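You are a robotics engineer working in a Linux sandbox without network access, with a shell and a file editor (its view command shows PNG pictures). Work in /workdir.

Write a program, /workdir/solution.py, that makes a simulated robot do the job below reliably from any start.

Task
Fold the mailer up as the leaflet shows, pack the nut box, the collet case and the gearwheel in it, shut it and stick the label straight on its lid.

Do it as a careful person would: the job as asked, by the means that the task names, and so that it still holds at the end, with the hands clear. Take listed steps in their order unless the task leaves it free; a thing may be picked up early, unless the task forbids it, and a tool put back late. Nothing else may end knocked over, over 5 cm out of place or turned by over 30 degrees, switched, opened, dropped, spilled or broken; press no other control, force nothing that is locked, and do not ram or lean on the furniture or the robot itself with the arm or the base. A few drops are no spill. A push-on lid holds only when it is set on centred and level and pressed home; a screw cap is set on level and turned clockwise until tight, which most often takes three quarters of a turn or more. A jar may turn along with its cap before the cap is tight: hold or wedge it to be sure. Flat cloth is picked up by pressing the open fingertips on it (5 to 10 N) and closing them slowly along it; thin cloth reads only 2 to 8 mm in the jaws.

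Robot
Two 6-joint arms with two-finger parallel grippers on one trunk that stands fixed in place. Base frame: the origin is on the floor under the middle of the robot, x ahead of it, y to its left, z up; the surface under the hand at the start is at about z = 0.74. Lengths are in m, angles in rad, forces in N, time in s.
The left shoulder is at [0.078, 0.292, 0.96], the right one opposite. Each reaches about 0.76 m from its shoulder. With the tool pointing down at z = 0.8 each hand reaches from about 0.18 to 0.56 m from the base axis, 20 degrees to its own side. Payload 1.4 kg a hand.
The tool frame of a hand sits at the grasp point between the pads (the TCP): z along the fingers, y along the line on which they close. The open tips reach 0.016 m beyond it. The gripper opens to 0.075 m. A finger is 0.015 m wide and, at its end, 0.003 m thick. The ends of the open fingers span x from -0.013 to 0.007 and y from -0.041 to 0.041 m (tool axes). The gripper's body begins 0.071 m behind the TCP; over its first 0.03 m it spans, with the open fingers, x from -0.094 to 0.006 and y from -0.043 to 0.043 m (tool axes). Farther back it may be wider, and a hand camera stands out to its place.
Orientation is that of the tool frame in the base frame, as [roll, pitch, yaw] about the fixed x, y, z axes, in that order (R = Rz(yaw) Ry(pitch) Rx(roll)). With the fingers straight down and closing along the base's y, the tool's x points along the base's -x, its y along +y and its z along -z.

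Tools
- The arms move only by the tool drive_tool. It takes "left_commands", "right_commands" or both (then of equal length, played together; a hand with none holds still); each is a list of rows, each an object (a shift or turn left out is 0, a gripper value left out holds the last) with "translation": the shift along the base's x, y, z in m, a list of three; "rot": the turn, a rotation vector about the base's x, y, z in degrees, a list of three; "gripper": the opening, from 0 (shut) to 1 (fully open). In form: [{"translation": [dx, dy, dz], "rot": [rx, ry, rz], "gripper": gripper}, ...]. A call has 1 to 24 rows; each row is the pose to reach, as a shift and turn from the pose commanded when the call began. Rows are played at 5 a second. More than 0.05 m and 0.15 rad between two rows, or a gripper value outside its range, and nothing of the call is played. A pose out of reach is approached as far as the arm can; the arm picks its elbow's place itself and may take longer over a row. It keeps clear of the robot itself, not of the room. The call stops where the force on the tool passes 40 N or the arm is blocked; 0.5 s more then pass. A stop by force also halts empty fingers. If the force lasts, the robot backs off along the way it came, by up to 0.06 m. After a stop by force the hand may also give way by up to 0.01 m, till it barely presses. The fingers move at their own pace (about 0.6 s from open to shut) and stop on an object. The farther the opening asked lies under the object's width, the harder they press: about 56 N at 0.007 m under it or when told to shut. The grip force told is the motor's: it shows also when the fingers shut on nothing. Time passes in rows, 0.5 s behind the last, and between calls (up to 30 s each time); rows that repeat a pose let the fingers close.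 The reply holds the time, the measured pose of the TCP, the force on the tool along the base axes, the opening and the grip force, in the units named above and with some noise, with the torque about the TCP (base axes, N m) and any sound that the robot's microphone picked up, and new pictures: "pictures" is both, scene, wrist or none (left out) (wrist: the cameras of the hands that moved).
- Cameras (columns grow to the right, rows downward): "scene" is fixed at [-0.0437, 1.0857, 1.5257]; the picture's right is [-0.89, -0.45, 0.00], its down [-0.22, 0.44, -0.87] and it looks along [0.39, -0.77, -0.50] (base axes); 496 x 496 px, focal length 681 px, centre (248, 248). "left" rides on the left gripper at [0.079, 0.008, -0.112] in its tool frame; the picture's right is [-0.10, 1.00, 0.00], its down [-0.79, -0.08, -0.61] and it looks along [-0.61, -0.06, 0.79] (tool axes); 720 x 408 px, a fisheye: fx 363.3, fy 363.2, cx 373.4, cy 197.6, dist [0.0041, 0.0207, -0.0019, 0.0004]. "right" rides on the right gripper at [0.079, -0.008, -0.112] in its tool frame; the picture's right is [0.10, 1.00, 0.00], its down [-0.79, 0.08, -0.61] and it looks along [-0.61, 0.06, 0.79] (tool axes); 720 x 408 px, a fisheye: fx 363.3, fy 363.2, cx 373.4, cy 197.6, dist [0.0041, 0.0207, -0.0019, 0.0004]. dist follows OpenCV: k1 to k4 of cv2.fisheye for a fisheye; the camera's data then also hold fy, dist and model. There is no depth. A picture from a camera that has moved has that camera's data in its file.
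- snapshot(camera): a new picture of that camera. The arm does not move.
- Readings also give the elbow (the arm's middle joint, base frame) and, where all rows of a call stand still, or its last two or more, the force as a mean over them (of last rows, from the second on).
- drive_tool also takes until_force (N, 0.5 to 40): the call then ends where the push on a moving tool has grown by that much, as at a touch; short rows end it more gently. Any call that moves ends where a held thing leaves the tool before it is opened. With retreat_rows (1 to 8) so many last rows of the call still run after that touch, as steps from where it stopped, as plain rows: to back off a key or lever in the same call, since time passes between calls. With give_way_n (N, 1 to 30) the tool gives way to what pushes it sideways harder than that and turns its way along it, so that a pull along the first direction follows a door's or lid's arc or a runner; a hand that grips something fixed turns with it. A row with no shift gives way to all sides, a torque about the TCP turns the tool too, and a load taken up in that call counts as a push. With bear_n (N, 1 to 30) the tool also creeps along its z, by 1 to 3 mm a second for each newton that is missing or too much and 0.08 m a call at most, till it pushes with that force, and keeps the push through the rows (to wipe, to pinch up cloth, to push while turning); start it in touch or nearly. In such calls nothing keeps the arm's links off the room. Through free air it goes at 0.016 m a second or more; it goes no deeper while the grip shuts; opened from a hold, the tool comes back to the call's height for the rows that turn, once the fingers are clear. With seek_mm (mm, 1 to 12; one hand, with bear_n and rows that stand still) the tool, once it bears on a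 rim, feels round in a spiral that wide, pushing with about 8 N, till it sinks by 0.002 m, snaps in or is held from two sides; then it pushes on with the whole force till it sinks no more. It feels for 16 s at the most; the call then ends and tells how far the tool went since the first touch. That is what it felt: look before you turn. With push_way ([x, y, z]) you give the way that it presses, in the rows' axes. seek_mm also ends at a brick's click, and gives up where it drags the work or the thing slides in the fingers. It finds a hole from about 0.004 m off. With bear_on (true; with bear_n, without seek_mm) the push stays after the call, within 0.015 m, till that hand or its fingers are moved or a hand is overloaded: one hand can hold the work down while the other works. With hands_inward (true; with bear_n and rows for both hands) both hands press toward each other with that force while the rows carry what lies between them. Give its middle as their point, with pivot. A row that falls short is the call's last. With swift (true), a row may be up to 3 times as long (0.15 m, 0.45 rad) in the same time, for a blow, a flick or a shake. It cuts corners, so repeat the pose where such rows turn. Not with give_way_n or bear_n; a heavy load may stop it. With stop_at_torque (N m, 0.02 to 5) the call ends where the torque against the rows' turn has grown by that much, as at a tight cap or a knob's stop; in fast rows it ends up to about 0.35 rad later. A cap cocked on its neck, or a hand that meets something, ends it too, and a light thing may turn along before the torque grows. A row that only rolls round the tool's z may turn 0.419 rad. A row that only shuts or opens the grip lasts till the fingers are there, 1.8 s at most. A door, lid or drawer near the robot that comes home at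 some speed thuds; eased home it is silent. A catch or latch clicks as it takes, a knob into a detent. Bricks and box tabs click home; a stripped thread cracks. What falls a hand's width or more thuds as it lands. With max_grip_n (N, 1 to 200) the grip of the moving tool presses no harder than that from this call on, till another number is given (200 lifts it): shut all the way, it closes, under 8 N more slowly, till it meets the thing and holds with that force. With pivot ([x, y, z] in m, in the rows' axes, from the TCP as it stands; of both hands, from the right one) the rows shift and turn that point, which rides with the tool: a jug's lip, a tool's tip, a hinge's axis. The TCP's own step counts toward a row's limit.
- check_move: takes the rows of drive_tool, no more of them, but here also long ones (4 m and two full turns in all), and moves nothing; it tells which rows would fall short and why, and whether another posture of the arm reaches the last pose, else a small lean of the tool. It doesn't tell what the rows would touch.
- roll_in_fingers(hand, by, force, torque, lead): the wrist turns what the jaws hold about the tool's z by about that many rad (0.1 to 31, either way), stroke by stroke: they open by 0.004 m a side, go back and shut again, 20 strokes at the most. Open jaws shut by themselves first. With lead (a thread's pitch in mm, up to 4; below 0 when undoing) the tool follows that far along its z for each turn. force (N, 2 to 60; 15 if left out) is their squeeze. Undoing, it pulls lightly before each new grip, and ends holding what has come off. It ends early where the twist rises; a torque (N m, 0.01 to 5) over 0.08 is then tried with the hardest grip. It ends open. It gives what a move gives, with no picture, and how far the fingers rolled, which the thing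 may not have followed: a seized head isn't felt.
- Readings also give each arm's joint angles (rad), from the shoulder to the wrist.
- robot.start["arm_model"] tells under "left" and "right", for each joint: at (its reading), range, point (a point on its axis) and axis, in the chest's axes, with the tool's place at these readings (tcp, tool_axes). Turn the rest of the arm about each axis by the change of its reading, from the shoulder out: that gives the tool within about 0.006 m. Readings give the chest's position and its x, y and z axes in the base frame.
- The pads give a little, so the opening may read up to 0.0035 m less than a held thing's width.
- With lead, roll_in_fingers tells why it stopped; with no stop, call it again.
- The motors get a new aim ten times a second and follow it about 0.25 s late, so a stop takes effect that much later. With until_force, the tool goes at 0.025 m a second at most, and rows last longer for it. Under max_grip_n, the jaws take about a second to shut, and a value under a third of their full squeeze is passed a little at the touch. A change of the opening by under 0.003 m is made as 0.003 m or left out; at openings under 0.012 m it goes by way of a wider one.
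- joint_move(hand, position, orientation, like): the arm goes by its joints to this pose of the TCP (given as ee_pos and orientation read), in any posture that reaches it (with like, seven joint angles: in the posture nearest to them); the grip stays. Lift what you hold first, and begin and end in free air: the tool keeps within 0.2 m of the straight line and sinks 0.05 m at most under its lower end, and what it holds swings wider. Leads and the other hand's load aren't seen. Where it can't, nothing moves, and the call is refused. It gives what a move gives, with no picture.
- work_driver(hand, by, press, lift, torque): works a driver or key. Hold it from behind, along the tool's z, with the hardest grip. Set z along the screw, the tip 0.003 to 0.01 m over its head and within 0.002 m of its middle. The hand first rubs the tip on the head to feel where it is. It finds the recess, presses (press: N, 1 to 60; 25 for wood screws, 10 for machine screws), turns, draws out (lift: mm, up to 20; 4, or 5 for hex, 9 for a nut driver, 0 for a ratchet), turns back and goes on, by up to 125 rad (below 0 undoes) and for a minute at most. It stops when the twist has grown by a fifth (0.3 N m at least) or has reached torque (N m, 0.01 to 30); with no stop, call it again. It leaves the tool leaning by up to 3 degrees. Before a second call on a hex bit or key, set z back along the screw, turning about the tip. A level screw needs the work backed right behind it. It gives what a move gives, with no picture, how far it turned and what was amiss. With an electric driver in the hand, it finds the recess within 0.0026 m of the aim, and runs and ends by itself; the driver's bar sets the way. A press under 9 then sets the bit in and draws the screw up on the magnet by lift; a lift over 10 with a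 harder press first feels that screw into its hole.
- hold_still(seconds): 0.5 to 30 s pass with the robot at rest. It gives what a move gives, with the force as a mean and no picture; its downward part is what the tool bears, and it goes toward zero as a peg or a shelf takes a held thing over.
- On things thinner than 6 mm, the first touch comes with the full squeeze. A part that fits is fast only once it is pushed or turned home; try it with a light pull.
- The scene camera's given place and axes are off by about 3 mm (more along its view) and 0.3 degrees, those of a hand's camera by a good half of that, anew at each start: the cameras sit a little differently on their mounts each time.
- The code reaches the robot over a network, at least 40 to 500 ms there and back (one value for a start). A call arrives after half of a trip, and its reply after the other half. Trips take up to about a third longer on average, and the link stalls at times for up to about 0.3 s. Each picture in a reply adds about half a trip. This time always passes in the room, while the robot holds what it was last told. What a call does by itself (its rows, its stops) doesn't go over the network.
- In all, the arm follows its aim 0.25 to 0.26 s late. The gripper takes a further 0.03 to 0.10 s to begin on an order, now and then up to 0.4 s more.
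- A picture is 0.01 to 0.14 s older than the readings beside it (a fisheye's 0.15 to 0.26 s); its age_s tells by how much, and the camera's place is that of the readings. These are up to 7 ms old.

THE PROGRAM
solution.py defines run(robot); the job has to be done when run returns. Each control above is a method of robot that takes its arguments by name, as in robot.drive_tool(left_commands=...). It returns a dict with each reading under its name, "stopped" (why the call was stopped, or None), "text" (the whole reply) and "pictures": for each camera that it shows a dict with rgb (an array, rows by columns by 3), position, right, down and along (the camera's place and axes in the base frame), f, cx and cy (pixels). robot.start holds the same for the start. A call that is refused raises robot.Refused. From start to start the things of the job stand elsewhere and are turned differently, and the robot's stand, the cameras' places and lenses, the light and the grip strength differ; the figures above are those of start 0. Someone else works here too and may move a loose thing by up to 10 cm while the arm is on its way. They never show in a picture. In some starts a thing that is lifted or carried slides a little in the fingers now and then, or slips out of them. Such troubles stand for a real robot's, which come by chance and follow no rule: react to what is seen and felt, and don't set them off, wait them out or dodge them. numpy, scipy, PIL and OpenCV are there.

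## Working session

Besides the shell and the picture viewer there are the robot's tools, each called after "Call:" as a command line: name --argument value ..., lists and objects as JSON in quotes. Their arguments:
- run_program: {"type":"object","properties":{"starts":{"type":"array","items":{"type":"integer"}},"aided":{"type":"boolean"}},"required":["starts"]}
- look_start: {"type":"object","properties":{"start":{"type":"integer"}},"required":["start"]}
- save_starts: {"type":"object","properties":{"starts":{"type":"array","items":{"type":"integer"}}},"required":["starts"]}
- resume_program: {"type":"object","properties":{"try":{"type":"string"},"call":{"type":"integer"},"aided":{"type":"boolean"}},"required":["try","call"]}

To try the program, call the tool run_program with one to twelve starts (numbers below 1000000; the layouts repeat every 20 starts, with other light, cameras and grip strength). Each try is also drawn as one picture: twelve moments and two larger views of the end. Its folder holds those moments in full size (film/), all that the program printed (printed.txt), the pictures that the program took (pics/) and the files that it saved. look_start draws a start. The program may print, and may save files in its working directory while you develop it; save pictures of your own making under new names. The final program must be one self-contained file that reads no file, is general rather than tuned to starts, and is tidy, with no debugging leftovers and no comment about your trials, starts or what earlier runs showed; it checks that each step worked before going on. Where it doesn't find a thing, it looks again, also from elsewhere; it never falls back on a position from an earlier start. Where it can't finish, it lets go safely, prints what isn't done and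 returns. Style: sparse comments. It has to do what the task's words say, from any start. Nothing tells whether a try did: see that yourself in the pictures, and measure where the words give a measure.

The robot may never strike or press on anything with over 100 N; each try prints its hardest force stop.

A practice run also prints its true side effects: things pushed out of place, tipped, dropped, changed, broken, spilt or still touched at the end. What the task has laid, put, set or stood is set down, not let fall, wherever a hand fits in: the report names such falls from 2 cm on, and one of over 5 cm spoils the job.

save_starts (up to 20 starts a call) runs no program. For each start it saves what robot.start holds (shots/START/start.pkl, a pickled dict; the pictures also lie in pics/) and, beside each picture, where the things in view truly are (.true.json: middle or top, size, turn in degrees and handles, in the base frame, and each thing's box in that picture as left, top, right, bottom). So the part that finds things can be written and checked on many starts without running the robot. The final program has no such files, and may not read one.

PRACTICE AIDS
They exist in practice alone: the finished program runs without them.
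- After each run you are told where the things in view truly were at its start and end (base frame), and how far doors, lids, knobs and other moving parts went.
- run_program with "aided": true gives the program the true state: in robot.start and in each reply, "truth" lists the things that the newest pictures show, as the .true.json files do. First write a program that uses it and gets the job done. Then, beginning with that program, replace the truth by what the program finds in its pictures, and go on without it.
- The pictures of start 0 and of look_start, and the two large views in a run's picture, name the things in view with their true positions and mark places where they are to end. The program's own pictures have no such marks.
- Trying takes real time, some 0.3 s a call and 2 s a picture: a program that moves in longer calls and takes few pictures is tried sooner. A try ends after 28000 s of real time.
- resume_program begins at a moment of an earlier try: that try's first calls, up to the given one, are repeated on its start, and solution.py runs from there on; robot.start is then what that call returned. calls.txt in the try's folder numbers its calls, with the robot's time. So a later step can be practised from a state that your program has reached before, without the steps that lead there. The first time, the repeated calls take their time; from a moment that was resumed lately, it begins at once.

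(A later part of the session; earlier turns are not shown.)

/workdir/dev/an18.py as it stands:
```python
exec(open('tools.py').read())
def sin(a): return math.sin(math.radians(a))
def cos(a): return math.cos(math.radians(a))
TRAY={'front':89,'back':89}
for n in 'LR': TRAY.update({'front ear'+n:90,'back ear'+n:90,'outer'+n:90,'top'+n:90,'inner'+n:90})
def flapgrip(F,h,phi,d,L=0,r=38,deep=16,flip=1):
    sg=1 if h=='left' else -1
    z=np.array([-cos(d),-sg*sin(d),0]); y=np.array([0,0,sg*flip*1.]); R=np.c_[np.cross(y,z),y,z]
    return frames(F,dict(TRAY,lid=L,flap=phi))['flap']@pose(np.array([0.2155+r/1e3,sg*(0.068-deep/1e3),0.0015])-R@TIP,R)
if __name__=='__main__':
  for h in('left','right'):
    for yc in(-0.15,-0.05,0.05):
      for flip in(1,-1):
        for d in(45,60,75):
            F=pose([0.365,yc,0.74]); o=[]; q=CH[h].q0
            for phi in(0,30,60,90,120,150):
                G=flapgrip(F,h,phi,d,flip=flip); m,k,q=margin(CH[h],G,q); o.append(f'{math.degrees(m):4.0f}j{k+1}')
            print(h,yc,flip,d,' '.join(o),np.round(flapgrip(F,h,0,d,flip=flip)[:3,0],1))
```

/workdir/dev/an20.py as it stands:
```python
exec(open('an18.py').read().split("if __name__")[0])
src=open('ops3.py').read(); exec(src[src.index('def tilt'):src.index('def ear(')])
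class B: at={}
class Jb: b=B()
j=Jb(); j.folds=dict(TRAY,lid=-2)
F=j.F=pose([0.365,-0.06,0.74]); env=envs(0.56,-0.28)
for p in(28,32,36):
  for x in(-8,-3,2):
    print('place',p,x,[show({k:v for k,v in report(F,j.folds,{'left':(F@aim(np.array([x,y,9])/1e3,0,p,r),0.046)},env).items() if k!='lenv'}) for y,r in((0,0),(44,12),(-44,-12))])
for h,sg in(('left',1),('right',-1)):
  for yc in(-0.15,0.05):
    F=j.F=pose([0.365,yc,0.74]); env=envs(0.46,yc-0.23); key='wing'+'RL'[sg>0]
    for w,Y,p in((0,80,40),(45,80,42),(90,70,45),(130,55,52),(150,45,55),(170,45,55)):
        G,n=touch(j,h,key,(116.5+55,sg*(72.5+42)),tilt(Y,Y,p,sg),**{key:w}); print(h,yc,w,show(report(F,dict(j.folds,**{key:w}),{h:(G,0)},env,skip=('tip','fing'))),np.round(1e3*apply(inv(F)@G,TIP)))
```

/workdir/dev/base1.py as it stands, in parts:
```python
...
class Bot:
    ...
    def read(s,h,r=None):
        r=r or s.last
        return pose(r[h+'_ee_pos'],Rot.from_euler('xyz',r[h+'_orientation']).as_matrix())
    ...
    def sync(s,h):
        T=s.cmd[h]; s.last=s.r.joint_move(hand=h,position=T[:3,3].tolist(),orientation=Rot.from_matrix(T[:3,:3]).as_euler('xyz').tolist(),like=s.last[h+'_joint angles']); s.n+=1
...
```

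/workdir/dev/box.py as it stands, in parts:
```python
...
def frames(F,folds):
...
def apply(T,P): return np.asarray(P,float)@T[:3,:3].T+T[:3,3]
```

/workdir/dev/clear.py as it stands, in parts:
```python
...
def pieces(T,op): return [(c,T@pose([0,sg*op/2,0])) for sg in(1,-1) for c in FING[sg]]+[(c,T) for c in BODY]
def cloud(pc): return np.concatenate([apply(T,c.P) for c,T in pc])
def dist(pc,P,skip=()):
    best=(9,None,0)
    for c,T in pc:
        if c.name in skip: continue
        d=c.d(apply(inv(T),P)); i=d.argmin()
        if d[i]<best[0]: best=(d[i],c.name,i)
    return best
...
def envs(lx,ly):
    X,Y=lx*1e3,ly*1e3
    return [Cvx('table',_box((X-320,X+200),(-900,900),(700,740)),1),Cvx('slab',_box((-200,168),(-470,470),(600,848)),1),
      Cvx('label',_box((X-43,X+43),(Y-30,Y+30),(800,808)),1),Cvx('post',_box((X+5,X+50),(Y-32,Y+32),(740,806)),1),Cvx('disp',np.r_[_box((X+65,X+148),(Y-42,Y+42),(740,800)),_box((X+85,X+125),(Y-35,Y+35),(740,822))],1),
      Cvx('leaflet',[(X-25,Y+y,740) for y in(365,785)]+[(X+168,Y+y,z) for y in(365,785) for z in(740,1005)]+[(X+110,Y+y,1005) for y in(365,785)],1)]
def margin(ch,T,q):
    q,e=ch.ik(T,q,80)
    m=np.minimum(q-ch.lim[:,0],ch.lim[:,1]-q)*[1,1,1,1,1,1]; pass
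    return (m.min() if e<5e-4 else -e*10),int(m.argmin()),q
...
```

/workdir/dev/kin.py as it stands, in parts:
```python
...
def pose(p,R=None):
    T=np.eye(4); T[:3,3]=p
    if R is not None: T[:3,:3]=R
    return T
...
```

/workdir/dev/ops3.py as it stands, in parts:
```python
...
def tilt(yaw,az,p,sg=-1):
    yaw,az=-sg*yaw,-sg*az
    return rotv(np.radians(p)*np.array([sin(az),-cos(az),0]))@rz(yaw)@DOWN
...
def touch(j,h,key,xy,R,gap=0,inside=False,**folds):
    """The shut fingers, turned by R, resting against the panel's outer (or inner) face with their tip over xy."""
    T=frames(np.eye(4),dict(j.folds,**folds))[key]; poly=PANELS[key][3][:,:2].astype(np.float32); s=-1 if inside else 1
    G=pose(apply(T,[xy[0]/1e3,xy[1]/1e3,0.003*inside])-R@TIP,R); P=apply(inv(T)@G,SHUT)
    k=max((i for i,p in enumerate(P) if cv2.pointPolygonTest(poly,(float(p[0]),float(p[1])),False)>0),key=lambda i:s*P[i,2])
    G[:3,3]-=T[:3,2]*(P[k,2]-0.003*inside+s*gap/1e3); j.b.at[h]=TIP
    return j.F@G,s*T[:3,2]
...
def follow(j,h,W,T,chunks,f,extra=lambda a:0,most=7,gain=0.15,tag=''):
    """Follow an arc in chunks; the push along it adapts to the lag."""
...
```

```bash
cd /workdir/dev
cat > an21.py <<'E'
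exec(open('an20.py').read().split("for p in(28")[0])
h,sg='left',1; key='wingL'
def ev(w,Y,p,sp,s,d,phi=100):
    R=tilt(Y+sp,Y,p,sg); worst=99; tag=''
    j.folds=dict(TRAY,lid=-3,flap=phi,wingR=0); j.F=np.eye(4)
    G,n=touch(j,h,key,(116.5+s,sg*(72.5+d)),R,**{key:w})
    T=frames(np.eye(4),dict(j.folds,**{key:w})); pc=pieces(G,0)
    for k in('lid','flap','topL','front','wingL'):
        dd,nm,i=dist(pc,apply(T[k],GRID[k]),('tip','fing') if k=='wingL' else ())
        dd=dd*1e3-1.5+(5 if k in('wingL','lid') else 0)
        if dd<worst: worst,tag=dd,nm+'-'+k
    if worst<0: return worst,tag
    for yc in(-0.15,0.15):
        F=pose([0.365,yc,0.74]); m,k,q=margin(CH[h],F@G,CH[h].q0); m=math.degrees(m)
        if m<worst: worst,tag=m,f'j{k+1}'
    dd,nm,i=dist([(envs(0.5,0)[1],np.eye(4))],cloud(pieces(F@G,0)))
    if dd*1e3<worst: worst,tag=dd*1e3,'slab'
    return worst,tag
for s,d in((34,38),):
  for w in(90,125,165):
    o=[(ev(w,Y,p,sp,s,d),Y,p,sp) for Y in(15,30,45,60,75) for p in(45,53,60) for sp in(-90,-60,0,40,65,90)]
    print(s,d,w,[(round(a[0][0]),a[0][1],*a[1:]) for a in sorted(o,reverse=True)[:9]])
E
time python3 an21.py
```

```text
34 38 90 [(25, 'fing2-wingL', 75, 60, -90), (23, 'fing2-wingL', 60, 60, -90), (23, 'fing2-wingL', 75, 53, -90), (22, 'tip-topL', 45, 60, -60), (21, 'tip-topL', 75, 60, -60), (21, 'tip-topL', 60, 60, -60), (21, 'fing2-wingL', 45, 60, -90), (20, 'fing2-wingL', 60, 53, -90), (20, 'tip-topL', 60, 53, -60)]
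34 38 125 [(17, 'root-flap', 60, 60, -60), (16, 'root-flap', 60, 60, -90), (16, 'fing-lid', 75, 60, -90), (16, 'root-flap', 45, 60, -90), (15, 'root-flap', 45, 60, -60), (14, 'fing2-flap', 75, 60, -60), (13, 'root-flap', 75, 53, -90), (13, 'j3', 30, 60, -60), (12, 'root-flap', 60, 53, -60)]
34 38 165 [(5, 'fing-lid', 75, 60, -90), (4, 'fing2-wingL', 75, 60, -60), (1, 'root-flap', 60, 60, -90), (1, 'root-flap', 75, 53, -90), (-1, 'root-flap', 75, 45, -90), (-1, 'root-flap', 60, 60, -60), (-1, 'root-flap', 45, 60, 90), (-1, 'root-flap', 45, 60, -90), (-1, 'root-flap', 75, 60, 65)]
real	0m2.497s
user	0m2.554s
sys	0m0.096s
```

```bash
cd /workdir; ls dev runs | head -150; wc -l dev/*.py | tail -50
```

```text
dev:
an1.py
an10.py
an11.py
an12.py
an13.py
an14.py
an15.py
an16.py
an17.py
an18.py
an19.py
an2.py
an20.py
an21.py
an3.py
an4.py
an5.py
an6.py
an7.py
an8.py
an9.py
arm.py
base0.py
base1.py
box.py
cam.py
clear.py
cp.py
e1.py
e10.py
e11.py
e12.py
e13.py
e14.py
e15.py
e16.py
e17.py
e18.py
e2.py
e3.py
e4.py
e5.py
e6.py
e7.py
e8.py
e9.py
flat.py
kin.py
lay.py
m.py
mk
ops.py
ops2.py
ops3.py
ops4.py
ops5.py
ops_old.py
pr
srch.py
tools.py

runs:
002_start0
003_start0
003_start9
004_start9
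005_start9
006_start9
007_start9
008_start4
008_start9
009_start9
010_start9
011_start9
012_start9
013_start9
014_start9
015_start9
016_start9
017_start9
018_start9
019_start9
020_start9
021_start9
022_start9
023_start9
024_start9
025_start9
026_start9
027_start9
028_start9
029_start0
029_start13
029_start17
029_start5
030_start17
031_start9
032_start9
033_start9
034_start9
035_start9
036_start9
037_start9
038_start9
039_start9
040_start9
041_start9
042_start9
043_start9
044_start9
045_start9
046_start9
047_start9
048_start9
049_start9
050_start9
051_start9
052_start9
053_start9
054_start9
055_start9
056_start9
057_start9
058_start9
059_start9
060_start9
061_start9
062_start9
063_start9
064_start9
065_start9
066_start9
067_start9
068_start9
069_start9
070_start9
071_start9
072_start9
073_start9
074_start9
075_start9
076_start9
077_start9
078_start9
079_start9
080_start9
081_start9
082_start9
083_start9
    18 dev/an18.py
     9 dev/an19.py
    27 dev/an2.py
    14 dev/an20.py
    22 dev/an21.py
    12 dev/an3.py
    20 dev/an4.py
    21 dev/an5.py
    22 dev/an6.py
    13 dev/an7.py
    18 dev/an8.py
    29 dev/an9.py
     1 dev/arm.py
    39 dev/base0.py
   137 dev/base1.py
    30 dev/box.py
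    30 dev/cam.py
    65 dev/clear.py
     2 dev/cp.py
    14 dev/e1.py
    33 dev/e10.py
    18 dev/e11.py
     6 dev/e12.py
     9 dev/e13.py
     4 dev/e14.py
    13 dev/e15.py
     6 dev/e16.py
    12 dev/e17.py
     6 dev/e18.py
    19 dev/e2.py
    14 dev/e3.py
    24 dev/e4.py
    12 dev/e5.py
    15 dev/e6.py
    18 dev/e7.py
    23 dev/e8.py
    21 dev/e9.py
    39 dev/flat.py
    42 dev/kin.py
    28 dev/lay.py
    14 dev/m.py
   110 dev/ops.py
    61 dev/ops2.py
   199 dev/ops3.py
    54 dev/ops4.py
   106 dev/ops5.py
    80 dev/ops_old.py
    20 dev/srch.py
    13 dev/tools.py
  1681 total
```

```bash
cd /workdir/dev; cat mk; cat kin.py cam.py box.py
```

```text
#!/bin/bash
# mk [cp.pkl] files...
cd /workdir/dev
if [[ $1 == *.pkl ]]; then python3 -c "
import pickle,base64;print('import pickle,base64\nCP=pickle.loads(base64.b64decode(%r))'%base64.b64encode(open('$1','rb').read()))" > cp.py; shift; else echo > cp.py; fi
cat kin.py cam.py flat.py arm.py box.py base1.py ops.py ops2.py ops3.py ops4.py ops5.py cp.py "$@" > ../solution.py; python3 -m py_compile ../solution.py
import numpy as np, cv2, math
from scipy.spatial.transform import Rotation as Rot

def rotv(v): return Rot.from_rotvec(np.asarray(v,float)).as_matrix()
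def logr(R): return Rot.from_matrix(R).as_rotvec()
def rx(a): return rotv([math.radians(a),0,0])
def ry(a): return rotv([0,math.radians(a),0])
def rz(a): return rotv([0,0,math.radians(a)])
def pose(p,R=None):
    T=np.eye(4); T[:3,3]=p
    if R is not None: T[:3,:3]=R
    return T
def inv(T): return pose(-T[:3,:3].T@T[:3,3],T[:3,:3].T)
DOWN=np.diag([-1.,1.,-1.])
J=[0,1,3,4,5,6]
class Chain:
    def __init__(s,m,chest):
        s.q0=np.array(m['at'])[J]; s.lim=np.array(m['range'])[J]
        s.pt=np.array(m['point'])[J]+chest; s.ax=np.array(m['axis'])[J]
        s.ax/=np.linalg.norm(s.ax,axis=1)[:,None]
        s.T0=pose(np.array(m['tcp'])+chest,Rot.from_matrix(np.array(m['tool_axes']).T).as_matrix())
    def fk(s,q,full=False):
        T=np.eye(4); P=[];A=[]
        for i in range(6):
            P.append(T[:3,:3]@s.pt[i]+T[:3,3]); A.append(T[:3,:3]@s.ax[i])
            R=cv2.Rodrigues(s.ax[i]*(q[i]-s.q0[i]))[0]
            T=T@pose(s.pt[i]-R@s.pt[i],R)
        T=T@s.T0
        return (T,np.array(P),np.array(A)) if full else T
    def jac(s,q):
        T,P,A=s.fk(q,True)
        return T,np.vstack([np.cross(A,T[:3,3]-P).T,A.T])
    def ik(s,G,q,n=40):
        q=np.array(q,float)
        for _ in range(n):
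            T,Jm=s.jac(q)
            e=np.r_[G[:3,3]-T[:3,3],0.2*cv2.Rodrigues(G[:3,:3]@T[:3,:3].T)[0].ravel()]
            if np.linalg.norm(e)<1e-5: break
            Jm[3:]*=0.2
            dq=np.linalg.solve(Jm.T@Jm+1e-5*np.eye(6),Jm.T@e)
            q=np.clip(q+dq/max(1,np.abs(dq).max()/0.4),s.lim[:,0],s.lim[:,1])
        return q,np.linalg.norm(e)
def cam_pose(p):
    R=np.array([p['right'],p['down'],p['along']],float).T
    u,_,vt=np.linalg.svd(R)
    return pose(p['position'],u@vt)
def project(p,X,C):
    Y=(np.asarray(X,float)-C[:3,3])@C[:3,:3]
    if p.get('model')=='fisheye':
        r=np.hypot(Y[...,0],Y[...,1])+1e-12; t=np.arctan2(r,Y[...,2]); k=p['dist']; t2=t*t
        d=t*(1+t2*(k[0]+t2*(k[1]+t2*(k[2]+t2*k[3]))))/r
        return np.stack([p['cx']+p['f']*d*Y[...,0],p['cy']+p['fy']*d*Y[...,1]],-1)
    z=np.maximum(Y[...,2],1e-3)
    return np.stack([p['cx']+p['f']*Y[...,0]/z,p['cy']+p['f']*Y[...,1]/z],-1)
def rays(p,uv,C):
    uv=np.asarray(uv,float)
    x=(uv[...,0]-p['cx'])/p['f']; y=(uv[...,1]-p['cy'])/p.get('fy',p['f'])
    if p.get('model')=='fisheye':
        d=np.hypot(x,y)+1e-12; t=d.copy(); k=p['dist']
        for _ in range(8):
            t2=t*t; t=d/(1+t2*(k[0]+t2*(k[1]+t2*(k[2]+t2*k[3]))))
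        v=np.stack([np.sin(t)*x/d,np.sin(t)*y/d,np.cos(t)],-1)
    else:
        v=np.stack([x,y,np.ones_like(x)],-1); v/=np.linalg.norm(v,axis=-1,keepdims=True)
    return v@C[:3,:3].T
def on_plane(p,uv,C,z):
    v=rays(p,uv,C); return C[:3,3]+v*((z-C[2,3])/v[...,2])[...,None]
def top_view(p,C,F,x0,x1,y0,y1,res):
    X,Y=np.meshgrid(np.arange(x1,x0,-res),np.arange(y1,y0,-res),indexing='ij')
    P=np.stack([X,Y,0*X],-1)@F[:3,:3].T+F[:3,3]
    uv=project(p,P,C).astype(np.float32)
    return cv2.remap(p['rgb'],uv[...,0],uv[...,1],cv2.INTER_CUBIC)
CARD=3.0
def _panels():
    def full(h): return h+[(x,-y) for x,y in h[::-1] if y]
    notch=[(-116.5+10*math.cos(a),10*math.sin(a)) for a in np.radians([0,30,60,90])]
    P={'base':(None,(0,0),(1,0),full([(-51.5,83.2),(51.5,83.2)])),
       'front':('base',(-51.5,0),(-1,0),full(notch+[(-116.5,80),(-51.5,80)])),
       'back':('base',(51.5,0),(1,0),full([(51.5,80),(116.5,80)])),
       'lid':('back',(116.5,0),(1,0),full([(116.5,72.5),(215.5,72.5)])),
       'flap':('lid',(215.5,0),(1,0),full([(215.5,68),(258,68),(266,65),(272,59),(275,50)]))}
    ear=[(54.5,80),(54.5,125),(57,128),(99,128),(112,105),(114.5,80)]
    for n,s in(('L',1),('R',-1)):
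        for name,parent,y,poly in(
            ('front ear','front',80,[(-x,y) for x,y in ear]),('back ear','back',80,ear),
            ('outer','base',83.2,[(-53,83.2),(-53,148.3),(53,148.3),(53,83.2)]),
            ('top','outer'+n,148.3,[(-49,148.3),(-49,155.1),(49,155.1),(49,148.3)]),
            ('inner','top'+n,155.1,[(-49,155.1),(-46.5,218.1),(-9,218.1),(-9,221),(9,221),(9,218.1),(46.5,218.1),(49,155.1)]),
            ('wing','lid',72.5,[(118.5,72.5),(121,83),(128,97),(141,113),(157,125),(165,128),(190,128),(209,72.5)])):
            P[name+n]=(parent,(0,s*y),(0,s),[(x,s*y) for x,y in poly])
    return {k:(p,np.r_[h,CARD/2]/1e3,np.array([d[1],-d[0],0.]),np.c_[np.array(poly,float),np.full(len(poly),CARD/2)]/1e3) for k,(p,h,d,poly) in P.items()}
PANELS=_panels()
def frames(F,folds):
    T={}
    for k,(parent,h,ax,_) in PANELS.items():
        if parent is None: T[k]=F; continue
        a=folds.get(k,0)
        if a:
            R=cv2.Rodrigues(ax*math.radians(a))[0]; T[k]=T[parent]@pose(h-R@h,R)
        else: T[k]=T[parent]
    return T
def apply(T,P): return np.asarray(P,float)@T[:3,:3].T+T[:3,3]
```

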